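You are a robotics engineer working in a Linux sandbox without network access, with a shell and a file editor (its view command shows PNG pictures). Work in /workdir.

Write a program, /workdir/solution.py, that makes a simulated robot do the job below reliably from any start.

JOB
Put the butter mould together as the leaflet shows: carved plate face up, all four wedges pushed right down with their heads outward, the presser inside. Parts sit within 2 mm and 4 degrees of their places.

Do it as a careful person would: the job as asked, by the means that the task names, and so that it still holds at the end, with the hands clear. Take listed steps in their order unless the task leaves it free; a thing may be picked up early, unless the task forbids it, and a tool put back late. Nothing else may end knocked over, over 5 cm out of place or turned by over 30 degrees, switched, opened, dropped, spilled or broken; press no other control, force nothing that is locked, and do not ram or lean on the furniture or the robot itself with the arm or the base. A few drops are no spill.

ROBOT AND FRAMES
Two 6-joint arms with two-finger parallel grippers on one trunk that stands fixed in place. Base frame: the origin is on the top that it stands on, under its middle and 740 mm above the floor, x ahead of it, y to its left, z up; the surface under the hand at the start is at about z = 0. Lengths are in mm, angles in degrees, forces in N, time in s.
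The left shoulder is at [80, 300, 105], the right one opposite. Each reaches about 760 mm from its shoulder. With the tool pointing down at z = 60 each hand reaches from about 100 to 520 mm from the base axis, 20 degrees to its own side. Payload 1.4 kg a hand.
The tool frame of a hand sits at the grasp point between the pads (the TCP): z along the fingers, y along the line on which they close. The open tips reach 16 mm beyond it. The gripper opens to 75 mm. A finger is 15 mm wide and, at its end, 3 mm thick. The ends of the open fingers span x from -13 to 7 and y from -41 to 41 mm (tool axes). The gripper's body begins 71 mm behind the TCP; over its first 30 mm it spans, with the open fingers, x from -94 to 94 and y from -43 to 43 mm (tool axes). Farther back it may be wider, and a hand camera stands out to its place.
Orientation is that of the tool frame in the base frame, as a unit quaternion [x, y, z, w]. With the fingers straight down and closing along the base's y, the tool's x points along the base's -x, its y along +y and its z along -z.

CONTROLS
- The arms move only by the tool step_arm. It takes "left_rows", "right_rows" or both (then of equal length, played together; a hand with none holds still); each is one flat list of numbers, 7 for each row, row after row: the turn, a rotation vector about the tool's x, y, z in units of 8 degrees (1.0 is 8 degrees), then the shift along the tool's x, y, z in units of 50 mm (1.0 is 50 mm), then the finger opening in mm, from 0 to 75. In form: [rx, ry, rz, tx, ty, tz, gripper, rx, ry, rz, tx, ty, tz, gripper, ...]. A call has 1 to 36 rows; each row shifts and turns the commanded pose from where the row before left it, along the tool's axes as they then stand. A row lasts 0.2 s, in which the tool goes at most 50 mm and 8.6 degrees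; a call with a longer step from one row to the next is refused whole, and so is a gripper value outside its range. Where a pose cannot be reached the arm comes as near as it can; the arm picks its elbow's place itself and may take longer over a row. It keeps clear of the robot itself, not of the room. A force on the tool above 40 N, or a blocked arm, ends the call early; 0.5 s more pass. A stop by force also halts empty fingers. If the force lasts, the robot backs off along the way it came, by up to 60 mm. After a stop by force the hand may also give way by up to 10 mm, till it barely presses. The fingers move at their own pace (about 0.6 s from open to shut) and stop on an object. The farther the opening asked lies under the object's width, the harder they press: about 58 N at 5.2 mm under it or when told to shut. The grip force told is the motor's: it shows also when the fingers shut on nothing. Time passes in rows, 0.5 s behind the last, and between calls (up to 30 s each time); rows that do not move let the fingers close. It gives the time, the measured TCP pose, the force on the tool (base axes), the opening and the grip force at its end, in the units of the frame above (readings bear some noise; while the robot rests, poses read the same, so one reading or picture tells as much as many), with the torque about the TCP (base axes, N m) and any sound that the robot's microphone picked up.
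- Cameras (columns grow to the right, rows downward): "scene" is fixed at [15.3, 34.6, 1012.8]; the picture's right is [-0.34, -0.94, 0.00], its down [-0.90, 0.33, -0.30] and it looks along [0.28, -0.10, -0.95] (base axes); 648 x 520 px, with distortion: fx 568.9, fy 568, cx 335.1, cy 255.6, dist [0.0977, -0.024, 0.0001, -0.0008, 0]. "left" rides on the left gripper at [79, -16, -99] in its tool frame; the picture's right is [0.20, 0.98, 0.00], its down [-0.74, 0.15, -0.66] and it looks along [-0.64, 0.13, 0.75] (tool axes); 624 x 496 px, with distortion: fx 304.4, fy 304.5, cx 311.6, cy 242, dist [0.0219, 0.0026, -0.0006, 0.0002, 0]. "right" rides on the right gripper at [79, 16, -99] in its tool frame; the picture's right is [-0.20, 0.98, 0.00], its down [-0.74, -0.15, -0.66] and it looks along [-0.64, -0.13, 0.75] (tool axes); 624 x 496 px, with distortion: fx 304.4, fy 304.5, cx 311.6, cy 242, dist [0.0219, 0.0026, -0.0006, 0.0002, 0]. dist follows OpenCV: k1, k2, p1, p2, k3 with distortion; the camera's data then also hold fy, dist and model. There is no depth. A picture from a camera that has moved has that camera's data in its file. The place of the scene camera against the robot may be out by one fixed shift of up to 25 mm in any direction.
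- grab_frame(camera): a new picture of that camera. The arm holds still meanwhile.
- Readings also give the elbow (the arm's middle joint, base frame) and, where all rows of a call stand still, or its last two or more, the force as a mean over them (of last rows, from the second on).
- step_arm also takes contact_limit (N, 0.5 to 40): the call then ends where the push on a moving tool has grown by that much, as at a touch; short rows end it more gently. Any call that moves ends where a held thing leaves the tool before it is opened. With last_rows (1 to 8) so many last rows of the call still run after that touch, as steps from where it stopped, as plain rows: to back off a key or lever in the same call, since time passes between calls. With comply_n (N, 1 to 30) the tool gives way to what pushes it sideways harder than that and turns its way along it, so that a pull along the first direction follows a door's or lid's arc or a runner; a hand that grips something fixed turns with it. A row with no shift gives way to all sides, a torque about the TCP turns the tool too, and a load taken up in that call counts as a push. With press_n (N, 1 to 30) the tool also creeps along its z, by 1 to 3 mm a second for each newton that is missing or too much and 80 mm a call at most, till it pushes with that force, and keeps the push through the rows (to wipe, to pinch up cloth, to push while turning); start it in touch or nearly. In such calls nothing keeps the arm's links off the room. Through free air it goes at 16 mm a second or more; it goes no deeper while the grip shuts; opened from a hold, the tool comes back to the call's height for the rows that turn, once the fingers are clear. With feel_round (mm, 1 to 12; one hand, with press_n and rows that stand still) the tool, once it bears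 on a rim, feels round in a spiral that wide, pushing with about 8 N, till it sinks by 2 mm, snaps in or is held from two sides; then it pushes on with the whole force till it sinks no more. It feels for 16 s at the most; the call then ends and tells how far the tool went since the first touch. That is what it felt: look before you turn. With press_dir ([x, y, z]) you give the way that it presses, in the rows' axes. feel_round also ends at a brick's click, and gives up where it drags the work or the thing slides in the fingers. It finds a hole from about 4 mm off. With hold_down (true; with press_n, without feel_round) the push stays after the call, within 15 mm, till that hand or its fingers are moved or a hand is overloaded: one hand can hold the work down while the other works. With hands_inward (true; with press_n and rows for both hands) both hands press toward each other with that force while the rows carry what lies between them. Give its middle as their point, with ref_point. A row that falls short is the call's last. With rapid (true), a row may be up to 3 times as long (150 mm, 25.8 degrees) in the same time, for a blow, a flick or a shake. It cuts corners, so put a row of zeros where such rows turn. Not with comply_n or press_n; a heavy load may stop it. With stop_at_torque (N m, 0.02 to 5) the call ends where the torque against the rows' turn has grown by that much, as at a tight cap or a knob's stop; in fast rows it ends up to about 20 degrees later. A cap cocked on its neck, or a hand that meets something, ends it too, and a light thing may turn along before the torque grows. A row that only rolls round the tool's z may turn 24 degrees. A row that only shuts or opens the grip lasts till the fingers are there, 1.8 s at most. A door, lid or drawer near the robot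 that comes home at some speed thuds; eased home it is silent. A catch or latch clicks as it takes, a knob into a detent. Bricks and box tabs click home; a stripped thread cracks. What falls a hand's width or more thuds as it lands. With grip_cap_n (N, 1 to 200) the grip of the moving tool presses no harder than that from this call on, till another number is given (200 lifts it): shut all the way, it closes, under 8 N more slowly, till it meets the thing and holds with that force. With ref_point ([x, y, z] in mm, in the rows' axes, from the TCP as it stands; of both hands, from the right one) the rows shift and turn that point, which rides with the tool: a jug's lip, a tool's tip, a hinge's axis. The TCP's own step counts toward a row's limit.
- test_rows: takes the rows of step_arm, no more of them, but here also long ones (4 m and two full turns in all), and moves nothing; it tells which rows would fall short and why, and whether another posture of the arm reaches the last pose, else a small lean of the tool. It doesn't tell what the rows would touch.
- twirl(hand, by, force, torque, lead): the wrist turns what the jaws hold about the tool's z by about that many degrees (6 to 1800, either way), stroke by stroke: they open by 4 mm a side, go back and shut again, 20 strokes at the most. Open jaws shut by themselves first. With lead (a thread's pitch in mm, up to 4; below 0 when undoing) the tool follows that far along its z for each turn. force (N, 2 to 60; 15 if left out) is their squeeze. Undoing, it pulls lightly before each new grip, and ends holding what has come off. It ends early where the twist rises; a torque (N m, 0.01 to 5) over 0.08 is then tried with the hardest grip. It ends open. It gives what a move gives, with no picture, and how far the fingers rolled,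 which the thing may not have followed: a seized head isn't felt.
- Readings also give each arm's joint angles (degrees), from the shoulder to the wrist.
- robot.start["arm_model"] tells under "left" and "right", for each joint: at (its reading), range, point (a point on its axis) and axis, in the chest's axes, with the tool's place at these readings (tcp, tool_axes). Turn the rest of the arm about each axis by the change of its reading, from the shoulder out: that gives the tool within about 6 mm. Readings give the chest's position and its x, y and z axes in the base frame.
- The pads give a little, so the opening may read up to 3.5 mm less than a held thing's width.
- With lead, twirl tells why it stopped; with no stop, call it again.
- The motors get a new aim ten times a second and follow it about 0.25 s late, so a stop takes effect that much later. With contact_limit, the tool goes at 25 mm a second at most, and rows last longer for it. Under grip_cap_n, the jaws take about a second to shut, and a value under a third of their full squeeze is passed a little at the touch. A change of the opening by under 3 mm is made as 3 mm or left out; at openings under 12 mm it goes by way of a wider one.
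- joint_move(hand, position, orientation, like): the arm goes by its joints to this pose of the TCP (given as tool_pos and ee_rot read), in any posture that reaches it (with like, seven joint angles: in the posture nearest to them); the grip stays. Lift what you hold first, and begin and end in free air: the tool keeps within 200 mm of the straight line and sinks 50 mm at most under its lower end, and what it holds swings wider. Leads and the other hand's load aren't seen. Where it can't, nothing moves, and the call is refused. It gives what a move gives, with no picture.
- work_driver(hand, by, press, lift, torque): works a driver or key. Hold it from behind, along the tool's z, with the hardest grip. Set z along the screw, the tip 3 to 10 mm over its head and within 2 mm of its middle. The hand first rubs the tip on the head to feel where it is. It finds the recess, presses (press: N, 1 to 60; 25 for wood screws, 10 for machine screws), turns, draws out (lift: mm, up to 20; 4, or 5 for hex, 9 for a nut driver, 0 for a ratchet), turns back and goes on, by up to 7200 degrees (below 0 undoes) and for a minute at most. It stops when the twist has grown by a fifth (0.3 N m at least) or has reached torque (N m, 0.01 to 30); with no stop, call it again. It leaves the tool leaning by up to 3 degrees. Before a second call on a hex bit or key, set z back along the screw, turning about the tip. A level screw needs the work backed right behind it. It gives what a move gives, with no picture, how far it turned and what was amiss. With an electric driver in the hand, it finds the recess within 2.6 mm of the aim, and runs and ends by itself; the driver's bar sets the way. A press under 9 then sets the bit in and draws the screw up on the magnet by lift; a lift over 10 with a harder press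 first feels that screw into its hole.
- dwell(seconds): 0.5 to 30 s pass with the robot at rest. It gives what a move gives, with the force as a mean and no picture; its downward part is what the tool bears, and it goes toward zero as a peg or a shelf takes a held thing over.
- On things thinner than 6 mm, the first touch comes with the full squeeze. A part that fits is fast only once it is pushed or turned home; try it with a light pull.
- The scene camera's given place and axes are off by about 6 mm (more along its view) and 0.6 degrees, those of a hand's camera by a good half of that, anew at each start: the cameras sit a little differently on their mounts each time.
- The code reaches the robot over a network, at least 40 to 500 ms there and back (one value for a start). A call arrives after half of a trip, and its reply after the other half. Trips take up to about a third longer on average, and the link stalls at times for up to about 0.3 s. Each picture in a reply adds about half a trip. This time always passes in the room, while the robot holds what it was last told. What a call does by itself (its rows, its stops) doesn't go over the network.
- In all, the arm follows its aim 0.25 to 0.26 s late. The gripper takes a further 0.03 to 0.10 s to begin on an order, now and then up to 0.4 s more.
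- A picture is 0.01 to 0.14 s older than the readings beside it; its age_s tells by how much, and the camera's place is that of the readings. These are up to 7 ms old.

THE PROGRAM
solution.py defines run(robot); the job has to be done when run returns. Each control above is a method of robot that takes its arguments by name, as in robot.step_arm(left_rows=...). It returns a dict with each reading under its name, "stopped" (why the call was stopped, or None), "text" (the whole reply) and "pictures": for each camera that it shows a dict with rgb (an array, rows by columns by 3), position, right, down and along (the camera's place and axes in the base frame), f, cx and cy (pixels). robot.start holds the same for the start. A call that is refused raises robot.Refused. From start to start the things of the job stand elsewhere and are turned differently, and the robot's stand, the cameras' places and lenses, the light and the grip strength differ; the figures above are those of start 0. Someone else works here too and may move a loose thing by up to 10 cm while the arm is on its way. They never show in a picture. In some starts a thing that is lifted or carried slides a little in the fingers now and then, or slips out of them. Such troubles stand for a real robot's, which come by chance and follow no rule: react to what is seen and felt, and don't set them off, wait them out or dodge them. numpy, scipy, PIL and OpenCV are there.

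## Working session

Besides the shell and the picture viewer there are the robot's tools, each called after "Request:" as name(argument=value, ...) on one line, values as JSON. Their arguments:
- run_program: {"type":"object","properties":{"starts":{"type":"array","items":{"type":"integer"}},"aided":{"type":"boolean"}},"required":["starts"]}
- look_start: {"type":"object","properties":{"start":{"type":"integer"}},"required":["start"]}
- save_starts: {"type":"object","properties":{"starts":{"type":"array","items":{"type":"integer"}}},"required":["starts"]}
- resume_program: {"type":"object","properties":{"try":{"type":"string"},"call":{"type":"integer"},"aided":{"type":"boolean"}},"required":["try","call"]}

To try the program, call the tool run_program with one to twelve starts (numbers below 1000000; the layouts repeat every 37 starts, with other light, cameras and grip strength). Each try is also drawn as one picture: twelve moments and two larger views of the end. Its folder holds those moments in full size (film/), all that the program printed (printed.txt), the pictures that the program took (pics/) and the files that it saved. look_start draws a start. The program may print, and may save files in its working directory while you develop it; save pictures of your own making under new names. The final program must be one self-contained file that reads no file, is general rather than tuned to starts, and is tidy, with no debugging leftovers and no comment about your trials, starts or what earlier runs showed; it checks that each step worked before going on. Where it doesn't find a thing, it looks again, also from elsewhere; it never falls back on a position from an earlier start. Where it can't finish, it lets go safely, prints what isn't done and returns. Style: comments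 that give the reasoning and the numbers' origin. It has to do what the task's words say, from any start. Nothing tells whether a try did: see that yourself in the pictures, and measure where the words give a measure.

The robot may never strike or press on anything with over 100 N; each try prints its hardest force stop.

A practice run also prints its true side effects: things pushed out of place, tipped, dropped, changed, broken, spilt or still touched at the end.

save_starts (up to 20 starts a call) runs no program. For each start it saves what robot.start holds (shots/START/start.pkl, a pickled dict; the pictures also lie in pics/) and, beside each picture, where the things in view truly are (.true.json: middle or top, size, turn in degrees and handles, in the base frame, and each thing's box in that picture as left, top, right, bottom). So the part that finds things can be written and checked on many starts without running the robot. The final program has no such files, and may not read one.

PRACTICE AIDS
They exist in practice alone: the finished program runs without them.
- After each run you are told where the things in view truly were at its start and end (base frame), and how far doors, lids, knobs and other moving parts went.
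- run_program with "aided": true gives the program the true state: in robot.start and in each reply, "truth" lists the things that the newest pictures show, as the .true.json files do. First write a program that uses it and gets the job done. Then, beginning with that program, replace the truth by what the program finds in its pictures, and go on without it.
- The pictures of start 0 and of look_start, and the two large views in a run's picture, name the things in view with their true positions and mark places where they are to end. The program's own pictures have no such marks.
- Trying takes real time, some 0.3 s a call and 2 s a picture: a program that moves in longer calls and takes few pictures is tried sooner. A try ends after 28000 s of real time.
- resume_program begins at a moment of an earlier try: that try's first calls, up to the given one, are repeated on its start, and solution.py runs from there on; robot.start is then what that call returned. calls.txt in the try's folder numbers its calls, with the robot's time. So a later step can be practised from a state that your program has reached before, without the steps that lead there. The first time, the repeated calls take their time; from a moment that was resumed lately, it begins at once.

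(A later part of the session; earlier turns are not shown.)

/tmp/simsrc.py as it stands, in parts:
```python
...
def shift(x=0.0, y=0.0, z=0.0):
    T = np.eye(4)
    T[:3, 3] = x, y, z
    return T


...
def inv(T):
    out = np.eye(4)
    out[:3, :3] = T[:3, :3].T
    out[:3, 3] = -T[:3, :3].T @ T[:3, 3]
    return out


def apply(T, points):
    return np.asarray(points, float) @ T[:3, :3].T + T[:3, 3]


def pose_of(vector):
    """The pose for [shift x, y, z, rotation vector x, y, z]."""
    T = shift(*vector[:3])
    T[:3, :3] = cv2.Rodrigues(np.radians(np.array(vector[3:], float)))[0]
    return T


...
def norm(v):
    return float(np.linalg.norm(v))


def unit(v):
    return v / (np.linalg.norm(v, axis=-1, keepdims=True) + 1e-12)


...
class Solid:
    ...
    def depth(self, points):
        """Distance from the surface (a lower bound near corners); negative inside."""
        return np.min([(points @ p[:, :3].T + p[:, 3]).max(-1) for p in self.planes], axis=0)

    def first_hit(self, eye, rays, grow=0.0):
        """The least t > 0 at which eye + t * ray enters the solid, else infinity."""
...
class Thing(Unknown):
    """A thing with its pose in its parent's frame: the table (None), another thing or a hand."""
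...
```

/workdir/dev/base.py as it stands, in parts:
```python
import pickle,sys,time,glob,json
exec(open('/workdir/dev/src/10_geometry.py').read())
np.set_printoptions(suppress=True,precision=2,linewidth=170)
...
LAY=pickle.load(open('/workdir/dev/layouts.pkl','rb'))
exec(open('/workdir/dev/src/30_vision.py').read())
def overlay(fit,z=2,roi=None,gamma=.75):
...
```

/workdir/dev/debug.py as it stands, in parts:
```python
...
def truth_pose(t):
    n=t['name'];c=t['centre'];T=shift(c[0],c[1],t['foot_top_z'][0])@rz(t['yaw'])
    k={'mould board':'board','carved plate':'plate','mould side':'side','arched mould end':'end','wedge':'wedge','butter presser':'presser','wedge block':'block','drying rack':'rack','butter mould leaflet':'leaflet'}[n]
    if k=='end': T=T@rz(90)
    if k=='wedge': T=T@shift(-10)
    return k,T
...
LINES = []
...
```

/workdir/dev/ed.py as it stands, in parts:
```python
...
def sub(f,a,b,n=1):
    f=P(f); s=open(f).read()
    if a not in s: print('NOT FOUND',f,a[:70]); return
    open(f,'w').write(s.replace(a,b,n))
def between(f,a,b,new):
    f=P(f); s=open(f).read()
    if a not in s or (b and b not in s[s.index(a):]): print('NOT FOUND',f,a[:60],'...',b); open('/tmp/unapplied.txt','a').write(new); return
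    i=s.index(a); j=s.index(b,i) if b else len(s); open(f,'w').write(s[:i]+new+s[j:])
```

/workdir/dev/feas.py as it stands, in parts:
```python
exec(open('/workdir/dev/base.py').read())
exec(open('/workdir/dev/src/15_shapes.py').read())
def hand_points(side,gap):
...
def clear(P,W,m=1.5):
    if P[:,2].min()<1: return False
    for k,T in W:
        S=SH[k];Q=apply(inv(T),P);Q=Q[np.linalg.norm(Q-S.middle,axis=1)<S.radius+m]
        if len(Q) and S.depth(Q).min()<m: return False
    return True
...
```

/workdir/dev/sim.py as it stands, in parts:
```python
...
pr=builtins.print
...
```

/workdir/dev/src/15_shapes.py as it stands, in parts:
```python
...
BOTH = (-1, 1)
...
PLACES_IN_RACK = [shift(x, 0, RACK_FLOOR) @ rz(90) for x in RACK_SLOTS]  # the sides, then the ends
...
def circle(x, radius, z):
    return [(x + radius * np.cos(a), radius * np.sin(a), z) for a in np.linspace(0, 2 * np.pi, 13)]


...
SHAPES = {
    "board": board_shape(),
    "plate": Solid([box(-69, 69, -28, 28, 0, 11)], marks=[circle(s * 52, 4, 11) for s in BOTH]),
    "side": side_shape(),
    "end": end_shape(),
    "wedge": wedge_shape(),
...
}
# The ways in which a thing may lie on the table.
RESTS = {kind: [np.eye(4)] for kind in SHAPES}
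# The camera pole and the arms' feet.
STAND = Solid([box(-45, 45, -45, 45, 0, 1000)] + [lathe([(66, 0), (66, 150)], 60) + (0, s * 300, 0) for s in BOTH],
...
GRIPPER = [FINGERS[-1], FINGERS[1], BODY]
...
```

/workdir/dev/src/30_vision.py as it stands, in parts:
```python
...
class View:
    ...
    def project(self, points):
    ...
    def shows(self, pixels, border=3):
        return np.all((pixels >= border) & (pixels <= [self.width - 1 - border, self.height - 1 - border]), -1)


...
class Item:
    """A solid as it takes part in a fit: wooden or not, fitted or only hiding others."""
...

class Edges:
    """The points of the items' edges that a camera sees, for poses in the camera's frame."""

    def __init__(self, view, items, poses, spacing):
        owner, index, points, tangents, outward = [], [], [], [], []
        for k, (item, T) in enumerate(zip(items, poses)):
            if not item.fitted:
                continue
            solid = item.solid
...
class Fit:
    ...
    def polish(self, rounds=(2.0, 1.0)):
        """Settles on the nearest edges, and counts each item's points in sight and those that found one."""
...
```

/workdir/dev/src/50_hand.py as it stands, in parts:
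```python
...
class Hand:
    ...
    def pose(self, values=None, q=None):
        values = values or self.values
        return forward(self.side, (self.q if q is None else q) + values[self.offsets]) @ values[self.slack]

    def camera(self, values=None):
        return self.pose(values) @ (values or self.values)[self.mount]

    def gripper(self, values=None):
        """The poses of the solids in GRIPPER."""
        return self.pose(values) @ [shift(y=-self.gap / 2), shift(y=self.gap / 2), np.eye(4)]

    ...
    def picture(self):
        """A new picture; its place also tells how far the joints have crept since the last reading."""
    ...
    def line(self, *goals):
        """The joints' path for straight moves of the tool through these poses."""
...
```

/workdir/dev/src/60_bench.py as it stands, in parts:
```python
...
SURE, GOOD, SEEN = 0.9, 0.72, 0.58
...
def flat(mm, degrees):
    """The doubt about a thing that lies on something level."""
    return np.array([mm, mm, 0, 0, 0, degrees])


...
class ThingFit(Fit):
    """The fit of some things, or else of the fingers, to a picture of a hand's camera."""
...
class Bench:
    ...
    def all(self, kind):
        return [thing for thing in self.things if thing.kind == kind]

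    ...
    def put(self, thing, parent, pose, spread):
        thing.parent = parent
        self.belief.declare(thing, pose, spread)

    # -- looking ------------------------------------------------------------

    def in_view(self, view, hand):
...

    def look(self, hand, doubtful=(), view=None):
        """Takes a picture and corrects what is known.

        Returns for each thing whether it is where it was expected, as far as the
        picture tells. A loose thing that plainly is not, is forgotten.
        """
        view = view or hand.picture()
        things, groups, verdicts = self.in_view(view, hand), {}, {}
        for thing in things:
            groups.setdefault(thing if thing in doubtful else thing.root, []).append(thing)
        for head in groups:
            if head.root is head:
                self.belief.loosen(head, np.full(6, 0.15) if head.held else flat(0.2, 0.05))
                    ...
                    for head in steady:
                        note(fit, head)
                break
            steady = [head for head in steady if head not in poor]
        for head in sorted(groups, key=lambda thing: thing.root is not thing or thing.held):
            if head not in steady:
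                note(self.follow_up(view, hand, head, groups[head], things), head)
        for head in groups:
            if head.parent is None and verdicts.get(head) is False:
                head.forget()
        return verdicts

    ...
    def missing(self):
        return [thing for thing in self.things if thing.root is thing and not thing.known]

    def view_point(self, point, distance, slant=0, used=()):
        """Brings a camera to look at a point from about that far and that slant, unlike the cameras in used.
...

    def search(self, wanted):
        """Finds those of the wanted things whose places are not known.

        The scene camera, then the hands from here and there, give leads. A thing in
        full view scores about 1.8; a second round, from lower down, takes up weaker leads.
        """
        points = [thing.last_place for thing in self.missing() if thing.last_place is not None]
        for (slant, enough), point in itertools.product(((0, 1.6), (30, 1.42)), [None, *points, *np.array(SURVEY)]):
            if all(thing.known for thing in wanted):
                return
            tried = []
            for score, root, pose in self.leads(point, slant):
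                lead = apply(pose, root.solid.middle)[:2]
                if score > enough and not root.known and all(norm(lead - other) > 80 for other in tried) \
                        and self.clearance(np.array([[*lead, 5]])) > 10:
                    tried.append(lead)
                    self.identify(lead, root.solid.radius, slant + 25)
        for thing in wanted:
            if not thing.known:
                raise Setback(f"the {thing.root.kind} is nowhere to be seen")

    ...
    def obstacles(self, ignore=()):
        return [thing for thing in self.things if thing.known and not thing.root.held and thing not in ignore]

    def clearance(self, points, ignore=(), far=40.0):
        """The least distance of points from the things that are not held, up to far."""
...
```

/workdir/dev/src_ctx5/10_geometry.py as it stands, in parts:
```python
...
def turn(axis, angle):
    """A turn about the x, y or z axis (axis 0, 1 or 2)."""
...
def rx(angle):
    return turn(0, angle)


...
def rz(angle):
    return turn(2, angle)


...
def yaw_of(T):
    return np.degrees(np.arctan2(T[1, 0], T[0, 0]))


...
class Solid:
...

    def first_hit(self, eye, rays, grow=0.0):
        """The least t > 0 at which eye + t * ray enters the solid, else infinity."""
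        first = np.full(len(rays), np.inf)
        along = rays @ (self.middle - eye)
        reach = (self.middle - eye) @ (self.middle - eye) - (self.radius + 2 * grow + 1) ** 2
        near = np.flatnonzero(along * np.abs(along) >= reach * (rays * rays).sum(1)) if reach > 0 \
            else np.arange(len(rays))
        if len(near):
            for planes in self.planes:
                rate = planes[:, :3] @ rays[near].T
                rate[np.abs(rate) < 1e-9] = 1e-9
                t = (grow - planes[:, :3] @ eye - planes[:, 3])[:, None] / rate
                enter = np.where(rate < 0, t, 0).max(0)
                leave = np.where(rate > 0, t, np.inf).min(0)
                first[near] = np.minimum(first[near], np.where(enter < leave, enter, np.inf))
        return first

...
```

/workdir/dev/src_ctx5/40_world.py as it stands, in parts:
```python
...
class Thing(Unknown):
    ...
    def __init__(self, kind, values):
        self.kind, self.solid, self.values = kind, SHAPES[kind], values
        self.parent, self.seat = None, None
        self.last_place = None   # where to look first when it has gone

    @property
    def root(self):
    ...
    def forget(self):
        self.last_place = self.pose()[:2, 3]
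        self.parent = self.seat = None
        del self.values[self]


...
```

```bash
cd /workdir; cat > dev/src/37_space.py <<'E'

# ---------------------------------------------------------------------------
# Finding a part that has fallen and may lie in any way, from several pictures
# ---------------------------------------------------------------------------


class Shot:
    """A picture, with the poses of its camera and of the gripper in front of it."""

    def __init__(self, view, camera, gripper):
        self.view, self.camera, self.gripper = view, camera, gripper


class StereoFit(Fit):
    """The fit of the first of some solids to all shots, while the others stand still."""

    def __init__(self, shots, solids, poses, doubt):
        centre = shift(*solids[0].middle)

        def poses_of(x):
            self.pose = poses[0] @ centre @ pose_of(x[:6] * doubt) @ inv(centre)
            # Each camera's place is known to about 1.5 mm.
            return [inv(shift(*1.5 * slack) @ shot.camera) @ [self.pose, *poses[1:], *shot.gripper]
                    for shot, slack in zip(shots, x[6:].reshape(-1, 3))]

        items = [Item(solid) for solid in solids] + [Item(solid, False, False, 1.2) for solid in GRIPPER]
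        super().__init__([shot.view for shot in shots], items, poses_of, 6 + 3 * len(shots))


class EdgeSpace:
    """For each cell of space round a point, and each direction: do all shots show an unexplained edge there?"""

    CELL, REACH, HEIGHT = 3.5, 140.0, 115.0
    SLOPES = 12   # of a line in a picture

    def __init__(self, shots, solids, poses, point):
        axes = [np.arange(0, self.HEIGHT, self.CELL), *(c + np.arange(-self.REACH, self.REACH, self.CELL) for c in point)]
        z, x, y = np.meshgrid(*axes, indexing="ij")
        self.cells, self.strides = np.c_[x.ravel(), y.ravel(), z.ravel()], np.array([len(axes[2]), 1, x[0].size])
        self.up = unit(np.mean([unit(shot.camera[:3, 3] - (*point, 30)) for shot in shots], 0))
        k = np.arange(40) + 0.5
        self.directions = np.c_[np.sqrt(1 - (k / 40) ** 2) * [np.cos(2.4 * k), np.sin(2.4 * k)]][:2].T
        self.directions = np.c_[self.directions, k / 40]
        votes, witnesses = np.zeros((len(k), len(self.cells)), np.float32), np.zeros(len(self.cells))
        wooden = np.ones(len(self.cells), bool)
        for shot in shots:
            view, eye = shot.view, inv(shot.camera)
            nearness, wood, hidden = self._layers(shot, solids, poses)
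            points = apply(eye, self.cells)
            pixels = view.project(points)
            u, v = np.clip(np.rint(pixels).astype(int), 0, (view.width - 1, view.height - 1)).T
            seen = view.shows(pixels) & ~hidden[v, u]
            wooden &= wood[v, u] | ~seen
            witnesses += seen
            near = np.flatnonzero(seen & wooden)
            for row, direction in zip(votes, self.directions @ eye[:3, :3].T):
                run = direction[:2] - points[near, :2] * direction[2] / points[near, 2:]
                slope = np.rint(np.arctan2(run[:, 1], run[:, 0]) * self.SLOPES / np.pi).astype(int) % self.SLOPES
                row[near] += nearness[slope, v[near], u[near]]
        for solid, T in zip(solids, poses):
            wooden[wooden] = solid.depth(apply(inv(T), self.cells[wooden])) > -2
        self.votes = (wooden * 255 * (votes / np.maximum(witnesses, 0.5 + len(shots) / 2)) ** 1.5).astype(np.uint16)

    def _layers(self, shot, solids, poses):
        """Pictures of: the nearness of an unexplained edge of each slope, of wood, and of the gripper."""
        view, eye = shot.view, inv(shot.camera)
        items = [Item(solid) for solid in solids] + [Item(solid, False, False) for solid in GRIPPER]
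        shape = view.height, view.width
        coarse = np.dstack(np.meshgrid(np.arange(2, view.width, 4), np.arange(2, view.height, 4)))
        rays = view.rays(coarse.reshape(-1, 2))
        hidden = np.any([np.isfinite(solid.first_hit(inv(T)[:3, 3], rays @ T[:3, :3], 2.0))
                         for solid, T in zip(GRIPPER, eye @ shot.gripper)], 0)
        top = np.percentile(view.warmth[2::4, 2::4].ravel()[~hidden], 20)
        wood = cv2.dilate(np.uint8(view.warmth > top + 0.1), np.ones((7, 7))) > 0
        hidden = cv2.resize(np.uint8(hidden).reshape(coarse.shape[:2]), shape[::-1]) > 0
        # Steps of brightness count by their ratio, so that shade and sun are alike.
        soft = 1000 * np.log(cv2.GaussianBlur(view.rgb, (0, 0), 0.8) + 15)
        dx, dy = (cv2.Sobel(soft, cv2.CV_32F, *order, scale=1 / 8) for order in ((1, 0), (0, 1)))
        edge = cv2.Canny(np.int16(dx), np.int16(dy), 15, 28, L2gradient=True) > 0
        xx, xy, yy = (cv2.GaussianBlur((a * b).sum(-1), (0, 0), 1.2) for a, b in ((dx, dx), (dx, dy), (dy, dy)))
        slope = 0.5 * np.arctan2(2 * xy, xx - yy) + np.pi / 2
        explained = np.zeros(shape, np.uint8)
        if solids:
            known = Edges(view, items, eye @ [*poses, *shot.gripper], 1)
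            for (u, v), (a, b) in zip(known.pixels, known.normals):
                cv2.line(explained, np.int32([u - 2 * b, v + 2 * a]), np.int32([u + 2 * b, v - 2 * a]), 1, 3)
        nearness = []
        for angle in np.arange(self.SLOPES) * np.pi / self.SLOPES:
            chosen = edge & (explained == 0) & (np.abs(np.sin(slope - angle)) < 0.4)
            nearness.append(np.exp(-(cv2.distanceTransform(np.uint8(~chosen), cv2.DIST_L2, 3) / 4) ** 2))
        return np.array(nearness), wood, hidden

    def poses(self, solid, most):
        """The poses in which a solid's upper edges collect the most votes."""
        random, size = np.random.default_rng(0), len(self.cells)
        sharp = random.permutation(np.flatnonzero(solid.bend > 35))
        points = solid.points[sharp] - solid.middle
        margin = int((solid.radius / self.CELL + 2) * self.strides.sum())
        votes, found = np.pad(self.votes, ((0, 0), (margin, margin))), []
        for R in Rotation.from_quat(random.standard_normal((12000, 4))).as_matrix():
            up = self.up @ R
            chosen = np.flatnonzero(np.maximum(solid.face_a[sharp] @ up, solid.face_b[sharp] @ up) > 0.3)[:60]
            turned = points[chosen] @ R.T
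            starts = margin + np.rint(turned / self.CELL).astype(int) @ self.strides
            rows = np.abs(solid.tangents[sharp[chosen]] @ R.T @ self.directions.T).argmax(1)
            # A loose part lies on the top or on something, so its lowest corner is under 50 mm.
            low, high = (np.clip(int((height - turned[:, 2].min()) / self.CELL) * self.strides[2], 0, size)
                         for height in (-4, 50))
            if high > low:
                total = np.zeros(high - low, np.uint16)
                for row, start in zip(rows, starts):
                    total += votes[row, start + low:start + high]
                T = shift(*self.cells[low + total.argmax()])
                T[:3, :3] = R
                found.append((total.max() / len(chosen), T @ shift(*-solid.middle)))
        return sorted(found, key=lambda entry: -entry[0])[:most]
E
cat > dev/hunt_lib.py <<'E'
import sys; sys.path.insert(0,'/workdir/dev')
from sim import *
class Fake:
    def __init__(s,start): s.start=start; s.next=None
    def grab_frame(s,camera): return {'pictures':{camera:s.next}}
def load_drop(S,n):
    D=pickle.load(open(f'/workdir/runs/018_start{S}/drop{n}.pkl','rb')); st=D['state']
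    r=Fake(st['start']); b=Bench(r); keys=list(b.belief.slots); b.values.clear()
    for k,v in zip(keys,st['values']):
        if v is not None: b.values[k]=v
    b.belief.covariance=st['cov'].copy()
    for t,p in zip(b.things,st['parents']): t.parent=None if p is None else b.things[p]
    for h,(q,qs,g) in zip(b.hands,st['hands']): h.q,h.q_seen,h.gap=q,qs,g
    return D,b,r
def draw(shots,solids,poses,point,size=300,z=1.3):
    ims=[]
    for sh in shots:
        v=sh.view; im=(255*(np.clip(v.rgb[:,:,::-1],0,255)/255.)**.75).astype(np.uint8); im=cv2.resize(im,None,fx=z,fy=z,interpolation=cv2.INTER_CUBIC)
        if solids:
            items=[Item(s) for s in solids]+[Item(s,False,False) for s in GRIPPER]
            e=Edges(v,items,inv(sh.camera)@[*poses,*sh.gripper],3)
            for (u,w),o in zip((e.pixels+.5)*z-.5,e.owner): cv2.circle(im,(int(u*8),int(w*8)),4,(0,255,0) if o==0 else (255,200,0),-1,cv2.LINE_AA,3)
        c=(v.project(apply(inv(sh.camera),[point]))[0]*z).astype(int)
        im=cv2.copyMakeBorder(im,size,size,size,size,0); c=np.clip(c,0,np.array(im.shape[1::-1])-2*size)+size
        ims.append(np.ascontiguousarray(im[c[1]-size//2:c[1]+size//2,c[0]-size//2:c[0]+size//2][::-1,::-1]))
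    return np.hstack(ims)
E
cat > /tmp/h.py <<'E'
import sys; sys.path.insert(0,'/workdir/dev')
from hunt_lib import *
Thing.forget=lambda t:None
rows=[]
for S,n in eval(sys.argv[1]):
    D,b,r=load_drop(S,n); shots=[]; part=b.things[D['index']]
    for side,gap,pic,truth in D['pics']:
        h=b.hands[side=='right']; h.gap=gap; r.next=pic; v=h.picture(); b.look(h,view=v); shots.append(Shot(v,h.camera(),h.gripper()))
    site=D['site']; near=[t for t in b.things if t.known and norm(t.pose()[:2,3]-site)<300]
    t0=time.time(); sp=EdgeSpace(shots,[t.solid for t in near],[t.pose() for t in near],site); t1=time.time()
    c=sp.poses(part.solid,8); t2=time.time()
    pr(S,n,part.kind,'%.1f %.1f'%(t1-t0,t2-t1),' '.join('%d%s'%(s,np.round(apply(T,part.solid.middle)).astype(int)) for s,T in c[:4]))
    T=c[0][1]; mid=apply(T,part.solid.middle)
    pr('   truth',[(t['centre'],t['tilt']) for t in D['pics'][-1][3] if truth_pose(t)[0]==part.kind and norm(np.array(t['centre'][:2])-mid[:2])<45])
    rows.append(draw(shots,[part.solid],[T],mid))
cv2.imwrite('/workdir/v/m.jpg',np.vstack(rows))
E
python3 /tmp/h.py "[(18,0),(19,0),(24,0),(26,0)]"
```

```text
18 0 end 1.7 7.4 163[422 169  21] 143[426 169  21] 128[422 169  21] 123[408 176  32]
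   truth [([423.0, 170.0, 22.0], 114)]
19 0 end 1.1 6.7 117[445 207  28] 114[442 207  28] 114[442 207  28] 105[445 207  24]
   truth [([450.0, 207.0, 27.0], 90)]
24 0 side 2.0 8.4 100[409 273  38] 95[367 252  42] 94[364 249  46] 93[399 273  49]
   truth [([374.0, 247.0, 39.0], 54), ([403.0, 272.0, 44.0], 14)]
26 0 end 1.6 7.2 129[355 159  56] 124[359 159  52] 123[352 159  56] 123[362 156  49]
   truth [([354.0, 170.0, 51.0], 30)]
```

View /workdir/v/m.jpg

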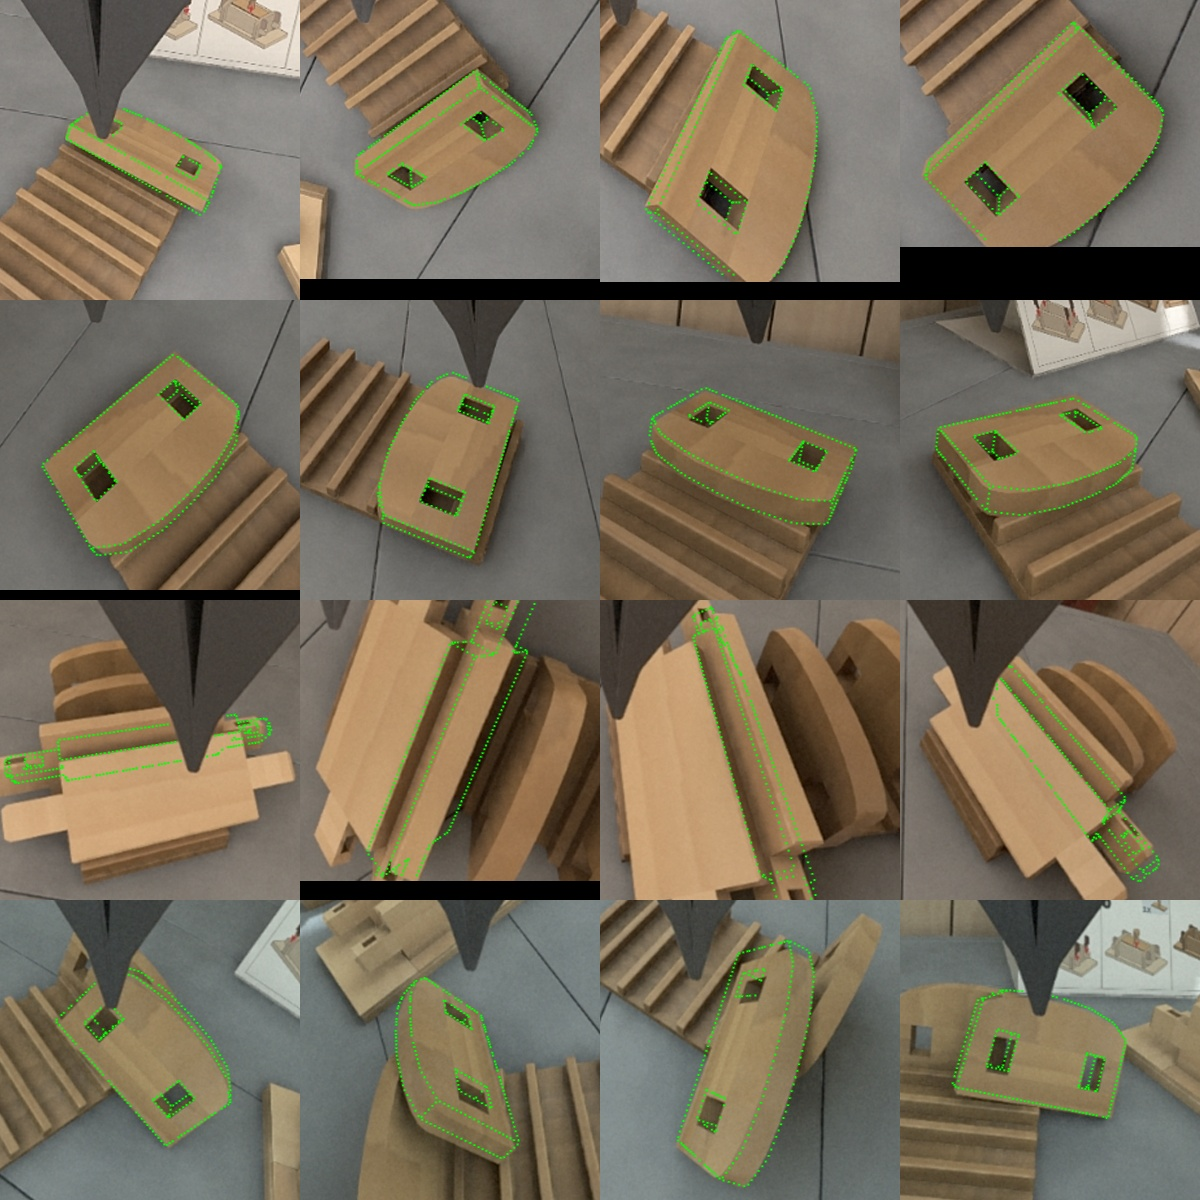

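```bash
cd /workdir; python3 /tmp/h.py "[(18,1),(19,1),(22,1),(26,1),(27,1)]"
```

```text
18 1 wedge 1.7 9.1 172[ 372 -218    0] 152[ 372 -218    7] 150[ 372 -218    4] 150[ 372 -218    4]
   truth [([371.0, -217.0, 4.0], 90)]
19 1 wedge 1.4 6.3 207[ 409 -220    0] 200[ 412 -220    0] 197[ 307 -115   42] 196[ 409 -220    4]
   truth [([416.0, -219.0, 4.0], 90)]
22 1 wedge 1.4 6.8 194[ 374 -251   21] 194[ 374 -251   21] 190[ 374 -251   17] 187[ 374 -251   21]
   truth [([401.0, -248.0, 43.0], 1), ([355.0, -260.0, 21.0], 119)]
26 1 wedge 1.4 6.2 212[ 495 -249   35] 208[ 491 -249   35] 208[ 491 -246   35] 207[ 495 -249   38]
   truth [([474.0, -286.0, 10.0], 90)]
27 1 wedge 1.7 11.1 188[ 361 -341    4] 187[ 361 -341    4] 177[ 361 -341    4] 175[ 361 -345    4]
   truth [([352.0, -346.0, 4.0], 90)]
```

View /workdir/v/m.jpg

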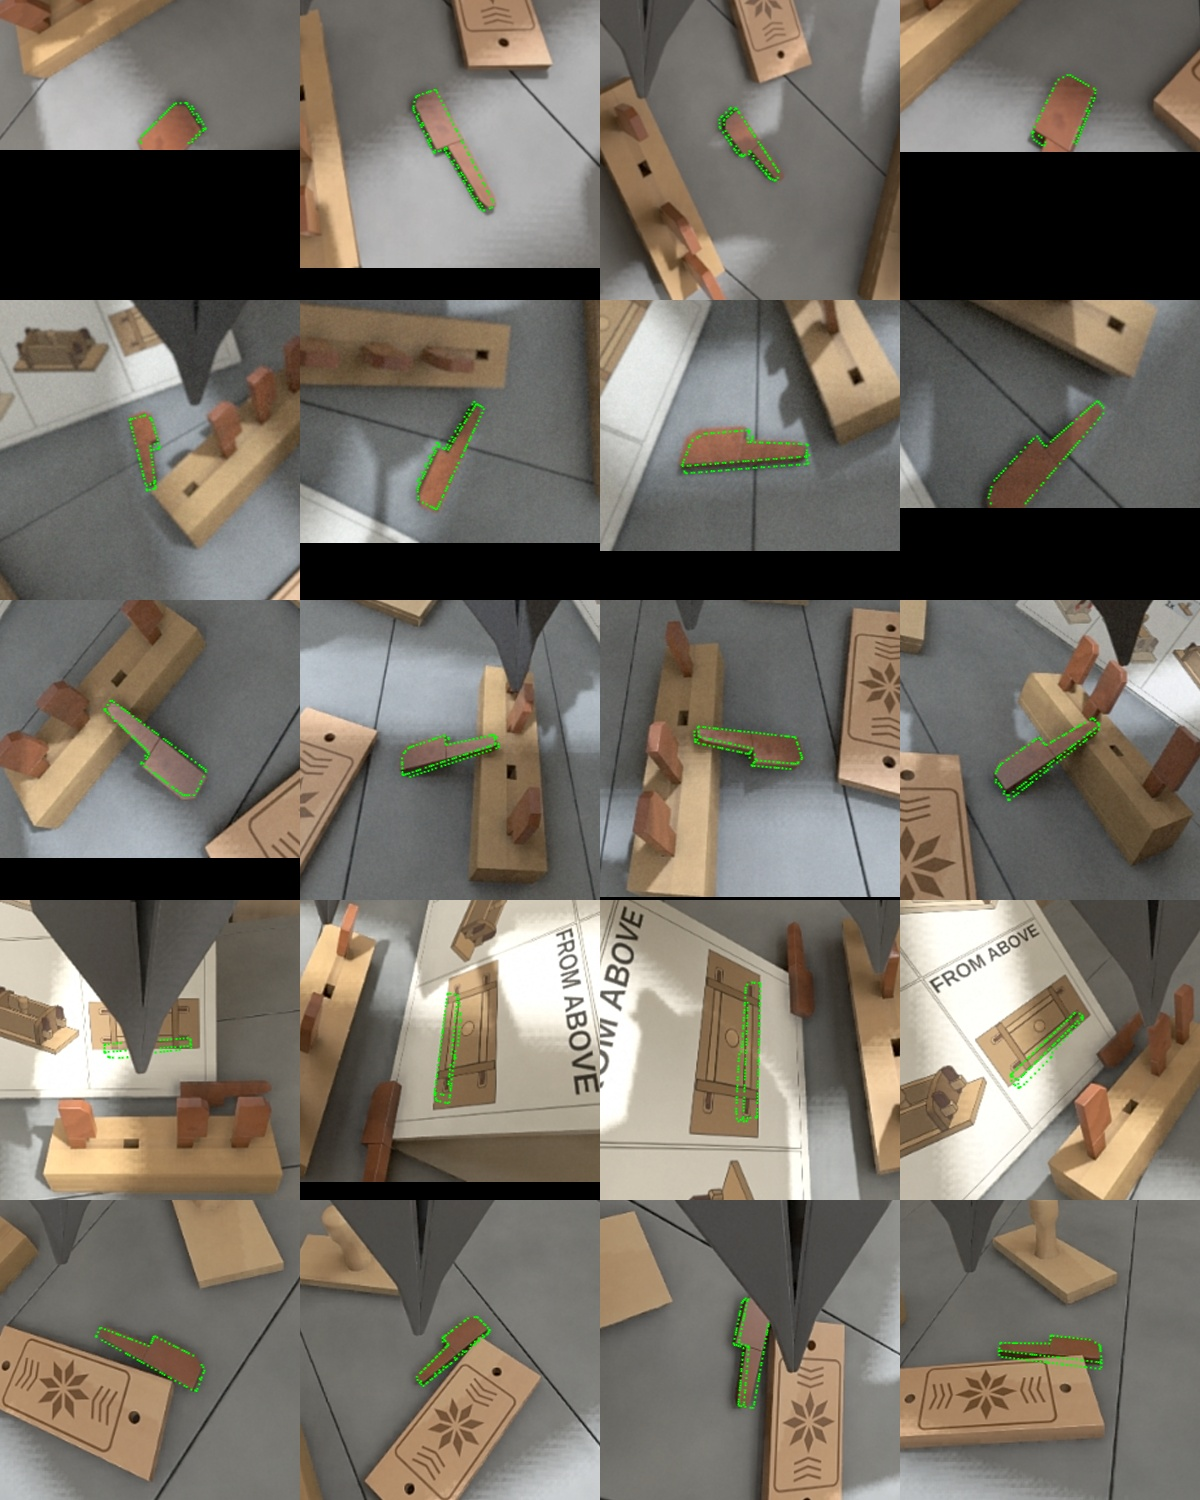

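```bash
cd /workdir; cat > /tmp/c.py <<'E'
import sys; sys.path.insert(0,'/workdir/dev')
from hunt_lib import *
Thing.forget=lambda t:None
for S in (18,19,20,21,22,24,25,26,27,28,29):
    try: D,b,r=load_drop(S,1)
    except Exception as e: continue
    acc={}
    for side,gap,pic,truth in D['pics']:
        h=b.hands[side=='right']; h.gap=gap; r.next=pic; v=h.picture(); b.look(h,view=v)
        f=ThingFit(v,h,around=b.in_view(v,h)); px=np.dstack(np.meshgrid(np.arange(2,v.width,3),np.arange(2,v.height,3))).reshape(-1,2); rays=v.rays(px)
        hits=np.array([it.solid.first_hit(inv(T)[:3,3],rays@T[:3,:3],-1.5 if it.wooden else 2) for it,T in zip(f.items,f.poses[0])]); who=np.where(np.isfinite(hits.min(0)),hits.argmin(0),-1)
        L=np.log(cv2.GaussianBlur(v.rgb,(0,0),1)+6)[px[:,1],px[:,0]]; ab=np.c_[L[:,0]-L[:,1],L[:,1]-L[:,2]]
        free=who<len(f.things); w=v.warmth[px[:,1],px[:,0]]; top=ab[free&(w<np.percentile(w[free],35))].mean(0); ab-=top
        for k,t in enumerate(f.things): acc.setdefault(t.kind,[]).append(ab[who==k])
    pr(S,' | '.join('%s a%s a-b%s'%(k[:3],np.percentile(np.vstack(x)[:,0],[5,95]),np.percentile(np.vstack(x)@[1,-1],[5,50,95])) for k,x in acc.items() if k in('wedge','block','plate') and len(np.vstack(x))>20))
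E
python3 /tmp/c.py
```

```text
18 pla a[0.23 0.36] a-b[-0.04 -0.01  0.02] | wed a[0.4  0.58] a-b[-0.01  0.16  0.23] | blo a[0.22 0.38] a-b[-0.15 -0.11 -0.03]
19 pla a[0.15 0.33] a-b[-0.02  0.02  0.05] | wed a[0.38 0.58] a-b[-0.02  0.13  0.25] | blo a[0.21 0.38] a-b[-0.14 -0.08  0.  ]
20 wed a[0.42 0.6 ] a-b[0.02 0.18 0.24] | blo a[0.24 0.46] a-b[-0.15 -0.11  0.04] | pla a[0.05 0.3 ] a-b[-0.09 -0.01  0.03]
21 wed a[0.41 0.6 ] a-b[0.03 0.16 0.24] | blo a[0.22 0.46] a-b[-0.14 -0.11  0.07] | pla a[0.26 0.36] a-b[-0.05 -0.02  0.  ]
22 pla a[0.25 0.36] a-b[-0.03  0.    0.04] | wed a[0.45 0.59] a-b[0.04 0.16 0.24] | blo a[0.22 0.43] a-b[-0.15 -0.11  0.06]
24 pla a[0.1  0.36] a-b[-0.05 -0.01  0.03] | wed a[0.45 0.61] a-b[0.03 0.18 0.25] | blo a[0.22 0.48] a-b[-0.17 -0.11  0.05]
25 pla a[0.27 0.37] a-b[-0.04 -0.    0.02] | wed a[0.45 0.6 ] a-b[-0.03  0.1   0.23] | blo a[0.27 0.5 ] a-b[-0.15 -0.11  0.07]
26 pla a[0.06 0.35] a-b[-0.09 -0.01  0.02] | wed a[0.33 0.59] a-b[-0.01  0.13  0.22] | blo a[0.18 0.37] a-b[-0.14 -0.1  -0.02]
27 pla a[0.25 0.36] a-b[-0.05 -0.02  0.  ] | wed a[0.44 0.61] a-b[0.04 0.16 0.23] | blo a[0.22 0.37] a-b[-0.16 -0.13 -0.07]
28 wed a[0.4  0.57] a-b[-0.01  0.14  0.23] | blo a[0.23 0.48] a-b[-0.15 -0.11  0.07] | pla a[0.23 0.29] a-b[-0.03 -0.01  0.02]
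29 pla a[0.1  0.35] a-b[-0.06 -0.02  0.02] | wed a[0.43 0.59] a-b[0.01 0.14 0.23] | blo a[0.22 0.48] a-b[-0.16 -0.11  0.06]
```

```bash
cd /workdir; cat > dev/src/37_space.py <<'E'

# ---------------------------------------------------------------------------
# Finding a part that has fallen and may lie in any way, from several pictures
# ---------------------------------------------------------------------------


class Shot:
    """A picture, with the poses of its camera and of the gripper in front of it."""

    def __init__(self, view, camera, gripper):
        self.view, self.camera, self.gripper = view, camera, gripper


class StereoFit(Fit):
    """The fit of a solid, from about 4 mm off this pose, to all shots; the things around it may hide it."""

    def __init__(self, shots, solid, pose, around):
        half = np.ptp(solid.corners, axis=0) / 2
        doubt = np.r_[4, 4, 4, np.degrees(4 / np.sqrt(half @ half - half ** 2))]
        others = [thing.pose() for thing in around]
        self.pose_at = lambda x: pose @ shift(*solid.middle) @ pose_of(x[:6] * doubt) @ shift(*-solid.middle)

        def poses_of(x):
            # Each camera's place is known to about 1 mm.
            return [inv(shift(*slack) @ shot.camera) @ [self.pose_at(x), *others, *shot.gripper]
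                    for shot, slack in zip(shots, x[6:].reshape(-1, 3))]

        items = [Item(solid), *(Item(thing.solid, False) for thing in around), *GRIPPER_ITEMS]
        super().__init__([shot.view for shot in shots], items, poses_of, 6 + 3 * len(shots))
        self.search(5, 600).polish()
        self.pose, self.share = self.pose_at(self.x), self.found[0] / max(self.count[0], 1)
        self.merit = 2 * self.found[0] - self.count[0]


class EdgeSpace:
    """For each cell of space round a point, and each direction: how well the shots agree on an unexplained edge."""

    CELL, REACH, HEIGHT = 3.5, 140.0, 115.0
    SLOPES = 12   # of a line in a picture
    # Forty directions, spread evenly over a half sphere by the golden angle.
    DIRECTIONS = np.array([(np.sqrt(1 - z * z) * np.cos(2.4 * k), np.sqrt(1 - z * z) * np.sin(2.4 * k), z)
                           for k, z in enumerate(np.linspace(0.0125, 0.9875, 40))])

    def __init__(self, shots, around, point, reddish):
        span = np.arange(-self.REACH, self.REACH, self.CELL)
        z, x, y = np.meshgrid(np.arange(0, self.HEIGHT, self.CELL), point[0] + span, point[1] + span, indexing="ij")
        self.cells, self.strides = np.c_[x.ravel(), y.ravel(), z.ravel()], np.array([len(span), 1, len(span) ** 2])
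        self.up = unit(np.mean([unit(shot.camera[:3, 3] - (*point, 30)) for shot in shots], 0))
        votes, witnesses = np.zeros((len(self.DIRECTIONS), len(self.cells)), np.float32), np.zeros(len(self.cells))
        for shot in shots:
            view, eye = shot.view, inv(shot.camera)
            wood, hidden = self._wood(shot, reddish)
            nearness, points = self._nearness(shot, around), apply(eye, self.cells)
            pixels = view.project(points)
            u, v = np.clip(np.rint(pixels).astype(int), 0, (view.width - 1, view.height - 1)).T
            seen = view.shows(pixels) & ~hidden[v, u]
            witnesses += seen
            near = np.flatnonzero(seen & wood[v, u])
            for row, direction in zip(votes, self.DIRECTIONS @ eye[:3, :3].T):
                run = direction[:2] - points[near, :2] * direction[2] / points[near, 2:]
                slope = np.rint(np.arctan2(run[:, 1], run[:, 0]) * self.SLOPES / np.pi).astype(int) % self.SLOPES
                row[near] += nearness[slope, v[near], u[near]]
        self.votes = (255 * (votes / np.maximum(witnesses, 0.5 + len(shots) / 2)) ** 2).astype(np.uint16)

    @staticmethod
    def _wood(shot, reddish):
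        """Where a shot shows wood or its border, and where the gripper is in the way."""
        view = shot.view
        rays = view.rays(np.dstack(np.meshgrid(np.arange(view.width), np.arange(view.height))).reshape(-1, 2))
        hidden = np.any([np.isfinite(solid.first_hit(inv(T)[:3, 3], rays @ T[:3, :3], 2.0))
                         for solid, T in zip(GRIPPER, inv(shot.camera) @ shot.gripper)], 0).reshape(view.height, -1)
        top = ~hidden & (view.warmth < np.percentile(view.warmth[~hidden], 35))
        wood = view.warmth > view.warmth[top].mean() + 0.1
        if reddish:
            # Against the top, log(red * blue / green ** 2) is about 0.16 on a wedge and -0.1 on the pale wood.
            redness = np.log(cv2.GaussianBlur(view.rgb, (0, 0), 1.0) + 6) @ (1, -2, 1)
            wood &= redness > redness[top].mean() + 0.03
        return cv2.dilate(np.uint8(wood), np.ones((9, 9))) > 0, hidden

    def _nearness(self, shot, around):
        """For each slope, a picture of how near an edge is that none of the things around explains."""
        # Steps of brightness count by their ratio, so that shade and sun are alike.
        soft = 1000 * np.log(cv2.GaussianBlur(shot.view.rgb, (0, 0), 0.8) + 15)
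        dx, dy = (cv2.Sobel(soft, cv2.CV_32F, *order, scale=1 / 8) for order in ((1, 0), (0, 1)))
        edge = cv2.Canny(np.int16(dx), np.int16(dy), 15, 28, L2gradient=True)
        xx, xy, yy = (cv2.GaussianBlur((a * b).sum(-1), (0, 0), 1.2) for a, b in ((dx, dx), (dx, dy), (dy, dy)))
        slope = 0.5 * np.arctan2(2 * xy, xx - yy) + np.pi / 2
        if around:
            known = Edges(shot.view, [Item(thing.solid) for thing in around],
                          [inv(shot.camera) @ thing.pose() for thing in around], 1)
            for pixel, run in zip(known.pixels, known.normals[:, ::-1] * (2, -2)):
                cv2.line(edge, np.int32(pixel - run), np.int32(pixel + run), 0, 2)
        others = [np.uint8((edge == 0) | (np.abs(np.sin(slope - angle)) > 0.4))
                  for angle in np.arange(self.SLOPES) * np.pi / self.SLOPES]
        return np.exp(-(np.array([cv2.distanceTransform(layer, cv2.DIST_L2, 3) for layer in others]) / 4) ** 2)

    def poses(self, solid):
        """For many turns of a solid, the pose in which its upper edges collect the most votes; the best first."""
        random, size = np.random.default_rng(0), len(self.cells)
        sharp = random.permutation(np.flatnonzero(solid.bend > 35))
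        points, faces = solid.points[sharp] - solid.middle, np.array([solid.face_a[sharp], solid.face_b[sharp]])
        margin = int((solid.radius / self.CELL + 2) * self.strides.sum())
        votes, found = np.pad(self.votes, ((0, 0), (margin, margin))), []
        # So many random turns come within about 6 degrees of any turn.
        for R in Rotation.from_quat(random.standard_normal((12000, 4))).as_matrix():
            chosen = np.flatnonzero((faces @ (self.up @ R)).max(0) > 0.3)[:60]
            starts = margin + np.rint(points[chosen] @ R.T / self.CELL).astype(int) @ self.strides
            rows = np.abs(solid.tangents[sharp[chosen]] @ R.T @ self.DIRECTIONS.T).argmax(1)
            # A loose part lies on the top or on something, so its lowest corner is under 50 mm.
            lowest = ((solid.corners - solid.middle) @ R[2]).min()
            low, high = (min(max(int((z - lowest) / self.CELL), 0) * self.strides[2], size) for z in (-3, 50))
            if high > low:
                total = np.zeros(high - low, np.uint16)
                for row, start in zip(rows, starts):
                    total += votes[row, start + low:start + high]
                T = shift(*self.cells[low + total.argmax()])
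                T[:3, :3] = R
                found.append((total.max() / len(chosen), T @ shift(*-solid.middle)))
        return [T for _, T in sorted(found, key=lambda entry: -entry[0])]
E
cat > /tmp/e.py <<'E'
import sys; sys.path.insert(0,'/workdir/dev')
from ed import *
sub('30_vision.py','''class Edges:''','''GRIPPER_ITEMS = [Item(solid, False, False, 1.2) for solid in GRIPPER]


class Edges:''')
sub('10_geometry.py','''    def first_hit(''','''    def covers(self, pose, other, within):
        """Whether the solid at another pose takes up the same space, to within so many mm."""
        return self.depth(apply(inv(pose) @ other, self.corners)).max() < within

    def first_hit(''')
between('15_shapes.py','# The ways in which a thing may lie','# The camera pole','''# The ways in which a thing may lie on the table: upright, or fallen on its face.
RESTS = {kind: [np.eye(4)] for kind in SHAPES}
RESTS["side"].append(shift(0, 35, 7.5) @ rx(90))
RESTS["end"].append(shift(0, 38, 7) @ rx(90))
RESTS["wedge"] += [shift(0, 37 * s, 3.5) @ rx(90 * s) for s in BOTH]
HOLDERS = ("board", "block", "rack")
''')
sub('40_world.py','''        self.last_place = None   # where to look first when it has gone
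''','''        self.last_place = None   # where to look first when it has gone
        self.home = None         # the holder in which it last stood, and its pose there
''')
sub('60_bench.py','''        thing.parent = parent
''','''        thing.parent = parent
        if isinstance(parent, Thing):
            thing.home = parent, pose
''')
sub('60_bench.py','def look(self, hand, doubtful=(), view=None):','def look(self, hand, doubtful=(), view=None, patient=False):')
sub('60_bench.py','''A loose thing that plainly is not, is forgotten.''','''A loose thing that plainly is not, is forgotten, unless the look is patient.''')
sub('60_bench.py','if head.parent is None and verdicts.get(head) is False:','if head.parent is None and verdicts.get(head) is False and not patient:')
sub('60_bench.py','''    def search(self, wanted):''','''    def hunt(self, point):
        """Looks at a point from four sides, and finds the parts that have fallen or been knocked askew there."""
        shots = []
        for _ in range(4):
            if hand := self.view_point(point, 300, 25, [shot.camera for shot in shots]):
                view = hand.picture()
                self.look(hand, view=view, patient=True)
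                shots.append(Shot(view, hand.camera(), hand.gripper()))
        if len(shots) > 1:
            self.sort_out(shots, point)

    def sort_out(self, shots, point):
        """Tries the lost parts where they last stood and where the shots' edges suggest, and takes the best fits."""
        def around(but=None):
            return [thing for thing in self.obstacles([but]) if norm(thing.pose()[:2, 3] - point) < 300]

        def free(solid, pose):
            points = apply(pose, solid.points[::3])
            return self.clearance(points, far=0.0) > -5 and points[:, 2].min() > -7

        for part in around():
            if part.kind not in HOLDERS and norm(part.pose()[:2, 3] - point) < 130:
                fit = StereoFit(shots, part.solid, part.pose(), around(part))
                if fit.count[0] > 60 and (fit.share < SEEN or not part.solid.covers(part.pose(), fit.pose, 4)):
                    part.forget()
        lost, guesses = [part for part in self.missing() if part.kind not in HOLDERS], []
        for kind in {part.kind: 0 for part in lost}:
            solid = SHAPES[kind]
            poses = [part.home[0].pose() @ part.home[1] for part in lost
                     if part.kind == kind and part.home and part.home[0].known]
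            for pose in EdgeSpace(shots, around(), point, kind == "wedge").poses(solid)[:400]:
                if len(poses) < 12 and not any(solid.covers(other, pose, 5) for other in poses) and free(solid, pose):
                    poses.append(pose)
            guesses += [(kind, pose) for pose in poses]
        while lost:
            fits = [(StereoFit(shots, SHAPES[kind], pose, around()), part) for kind, pose in guesses
                    for part in [part for part in lost if part.kind == kind][:1] if free(part.solid, pose)]
            fits = [(fit, part) for fit, part in fits
                    if fit.share > SEEN and fit.count[0] > 60 and free(part.solid, fit.pose)]
            if not fits:
                return
            fit, part = max(fits, key=lambda pair: pair[0].merit)
            self.lay(part, fit.pose)
            lost.remove(part)

    def lay(self, part, pose):
        """Takes a part to be at about this pose: flat on the table, or in or on a holder, or leaning."""
        middle, lowest = apply(pose, part.solid.middle), apply(pose, part.solid.corners)[:, 2].min()
        for holder in self.obstacles():
            over = apply(inv(holder.pose()), middle)
            if holder.kind in HOLDERS and holder.solid.depth(np.array([*over[:2], 2])) < 0:
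                return self.put(part, holder, inv(holder.pose()) @ pose, np.full(6, 1.5))
        for rest in RESTS[part.kind]:
            for turned in (pose, pose @ rz(180)) if part.kind != "wedge" else (pose,):
                spot = turned @ inv(rest)
                if lowest < 5 and spot[2, 2] > 0.99:
                    level = rz(yaw_of(spot)) @ rest
                    level[:2, 3] += (middle - apply(level, part.solid.middle))[:2]
                    return self.put(part, None, level, flat(2, 2))
        self.put(part, None, shift(z=-lowest * (lowest < 5)) @ pose, np.full(6, 1.5))

    def search(self, wanted):''')
E
python3 /tmp/e.py; cat > /tmp/h.py <<'E'
import sys; sys.path.insert(0,'/workdir/dev')
from hunt_lib import *
_SF=StereoFit.__init__
FITS=[]
def sf(self,*a): _SF(self,*a); FITS.append(self)
StereoFit.__init__=sf
rows=[]
for S,n in eval(sys.argv[1]):
    try: D,b,r=load_drop(S,n)
    except FileNotFoundError: continue
    shots=[]; part=b.things[D['index']]; i=D['index']; LINES.clear(); FITS.clear()
    if part.kind in('side','end'): part.home=(b.rack,PLACES_IN_RACK[(b.all('side')+b.all('end')).index(part)])
    for t in b.things:
        if t.parent: t.home=(t.parent,b.values[t])
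    for side,gap,pic,truth in D['pics']:
        h=b.hands[side=='right']; h.gap=gap; r.next=pic; v=h.picture(); b.look(h,view=v,patient=True); shots.append(Shot(v,h.camera(),h.gripper()))
    t0=time.time(); laid=[]
    def lay(p,T): Bench.lay(b,p,T); laid.append(p); f=[f for f in FITS if f.pose is T][0]; pr('   laid',p.kind,'%d/%.2f'%(f.count[0],f.share),p.parent and p.parent.kind,np.round(apply(p.pose(),p.solid.middle)),'tilt %.0f'%np.degrees(np.arccos(p.pose()[2,2])),'others',[('%d/%.2f'%(g.count[0],g.share)) for g in sorted(FITS,key=lambda g:-g.merit) if g.items[0].solid is p.solid and b.clearance(apply(g.pose,p.solid.points),far=0)>-2][:2])
    b.lay=lay
    pr(S,n,part.kind); b.sort_out(shots,D['site']); pr('   %.0fs'%(time.time()-t0),[l[:40] for l in LINES if 'FORGET' in l],'missing',[t.kind for t in b.missing()])
    for p in laid:
        mid=apply(p.pose(),p.solid.middle)
        pr('   truth',[(t['centre'],t['tilt']) for t in D['pics'][-1][3] if truth_pose(t)[0]==p.kind and norm(np.array(t['centre'][:2])-mid[:2])<25])
    if laid: rows.append(draw(shots,[p.solid for p in laid],[p.pose() for p in laid],apply(laid[0].pose(),laid[0].solid.middle)))
cv2.imwrite(sys.argv[2] if len(sys.argv)>2 else '/workdir/v/m.jpg',np.vstack(rows))
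E
mkdir -p /tmp/w; cd /tmp/w; export OMP_NUM_THREADS=1; python3 /tmp/h.py "[(S,0) for S in range(18,30)]" /tmp/w/a.jpg > /tmp/w/a.txt 2>&1 & python3 /tmp/h.py "[(S,1) for S in range(18,30)]" /tmp/w/b.jpg > /tmp/w/b.txt 2>&1; wait; cat /tmp/w/a.txt /tmp/w/b.txt
```

```text
18 0 end
   laid end 890/0.92 None [422. 169.  22.] tilt 114 others ['890/0.92', '886/0.92']
   10s [] missing []
   truth [([423.0, 170.0, 22.0], 114)]
19 0 end
   laid end 933/0.93 rack [445. 207.  28.] tilt 89 others ['933/0.93', '932/0.93']
   9s [] missing []
   truth [([450.0, 207.0, 27.0], 90)]
20 0 side
   laid side 964/0.88 rack [255. 475.  43.] tilt 0 others ['964/0.88', '963/0.88']
   9s [] missing []
   truth [([261.0, 474.0, 43.0], 0)]
21 0 end
   laid end 624/0.90 rack [345. 256.  46.] tilt 0 others ['624/0.90', '590/0.92']
   11s [] missing []
   truth [([352.0, 252.0, 46.0], 0)]
22 0 side
   laid side 748/0.89 rack [329. 245.  43.] tilt 0 others ['748/0.89', '747/0.89']
   10s [] missing []
   truth [([325.0, 237.0, 43.0], 0)]
24 0 side
   laid side 902/0.77 rack [368. 252.  40.] tilt 124 others ['902/0.77', '903/0.77']
   laid side 805/0.82 rack [398. 278.  44.] tilt 167 others ['805/0.82', '777/0.82']
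   11s ['FORGET c0 t0 side [391.45 275.98   7.99]'] missing []
   truth [([374.0, 247.0, 39.0], 54)]
   truth [([403.0, 272.0, 44.0], 14)]
25 0 side
   laid side 954/0.92 rack [285. 315.  43.] tilt 0 others ['954/0.92', '926/0.92']
   10s [] missing []
   truth [([276.0, 319.0, 43.0], 0)]
26 0 end
   laid end 865/0.84 None [356. 159.  51.] tilt 29 others ['865/0.84', '864/0.83']
   laid end 846/0.84 None [356. 159.  51.] tilt 29 others ['865/0.84', '864/0.83']
   11s ['FORGET c0 t0 end [392.89 204.35   8.05]'] missing []
   truth [([354.0, 170.0, 51.0], 30)]
   truth [([354.0, 170.0, 51.0], 30)]
27 0 side
   laid side 799/0.68 rack [313. 261.  44.] tilt 1 others ['799/0.68', '804/0.67']
   9s [] missing []
   truth [([316.0, 263.0, 43.0], 0)]
28 0 side
   laid side 812/0.86 rack [240. 347.  44.] tilt 1 others ['812/0.86', '816/0.86']
   17s [] missing []
   truth [([242.0, 347.0, 43.0], 0)]
29 0 end
   laid end 685/0.90 rack [432. 314.  46.] tilt 0 others ['685/0.90', '683/0.90']
   15s [] missing []
   truth [([440.0, 312.0, 46.0], 0)]
18 1 wedge
   laid wedge 308/0.82 None [ 371. -218.    4.] tilt 90 others ['308/0.82', '313/0.81']
   18s [] missing ['end']
   truth [([371.0, -217.0, 4.0], 90)]
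19 1 wedge
   laid wedge 430/0.92 None [ 410. -222.    4.] tilt 90 others ['430/0.92', '425/0.91']
   19s [] missing ['end']
   truth [([416.0, -219.0, 4.0], 90)]
20 1 wedge
   19s [] missing ['side', 'wedge']
21 1 wedge
   laid end 111/0.62 rack [346. 255.  46.] tilt 1 others ['111/0.62', '702/0.14']
   19s [] missing ['wedge']
   truth [([352.0, 252.0, 46.0], 0)]
22 1 wedge
   laid wedge 425/0.92 None [ 374. -250.   21.] tilt 119 others ['425/0.92', '422/0.93']
   20s [] missing ['side']
   truth [([355.0, -260.0, 21.0], 119)]
24 1 wedge
   18s [] missing ['side', 'wedge']
25 1 wedge
   17s [] missing ['side', 'wedge']
26 1 wedge
   laid wedge 308/0.90 None [ 452. -306.   10.] tilt 89 others ['308/0.90', '298/0.91']
   21s [] missing ['end']
   truth []
27 1 wedge
   laid wedge 331/0.96 None [ 362. -342.    4.] tilt 90 others ['331/0.96', '331/0.95']
   18s [] missing ['side']
   truth [([352.0, -346.0, 4.0], 90)]
28 1 wedge
   17s [] missing ['side', 'wedge']
29 1 wedge
   laid wedge 185/0.59 block [ 488. -216.   45.] tilt 25 others ['214/0.42']
   20s [] missing ['end']
   truth [([475.0, -225.0, 43.0], 1)]
```

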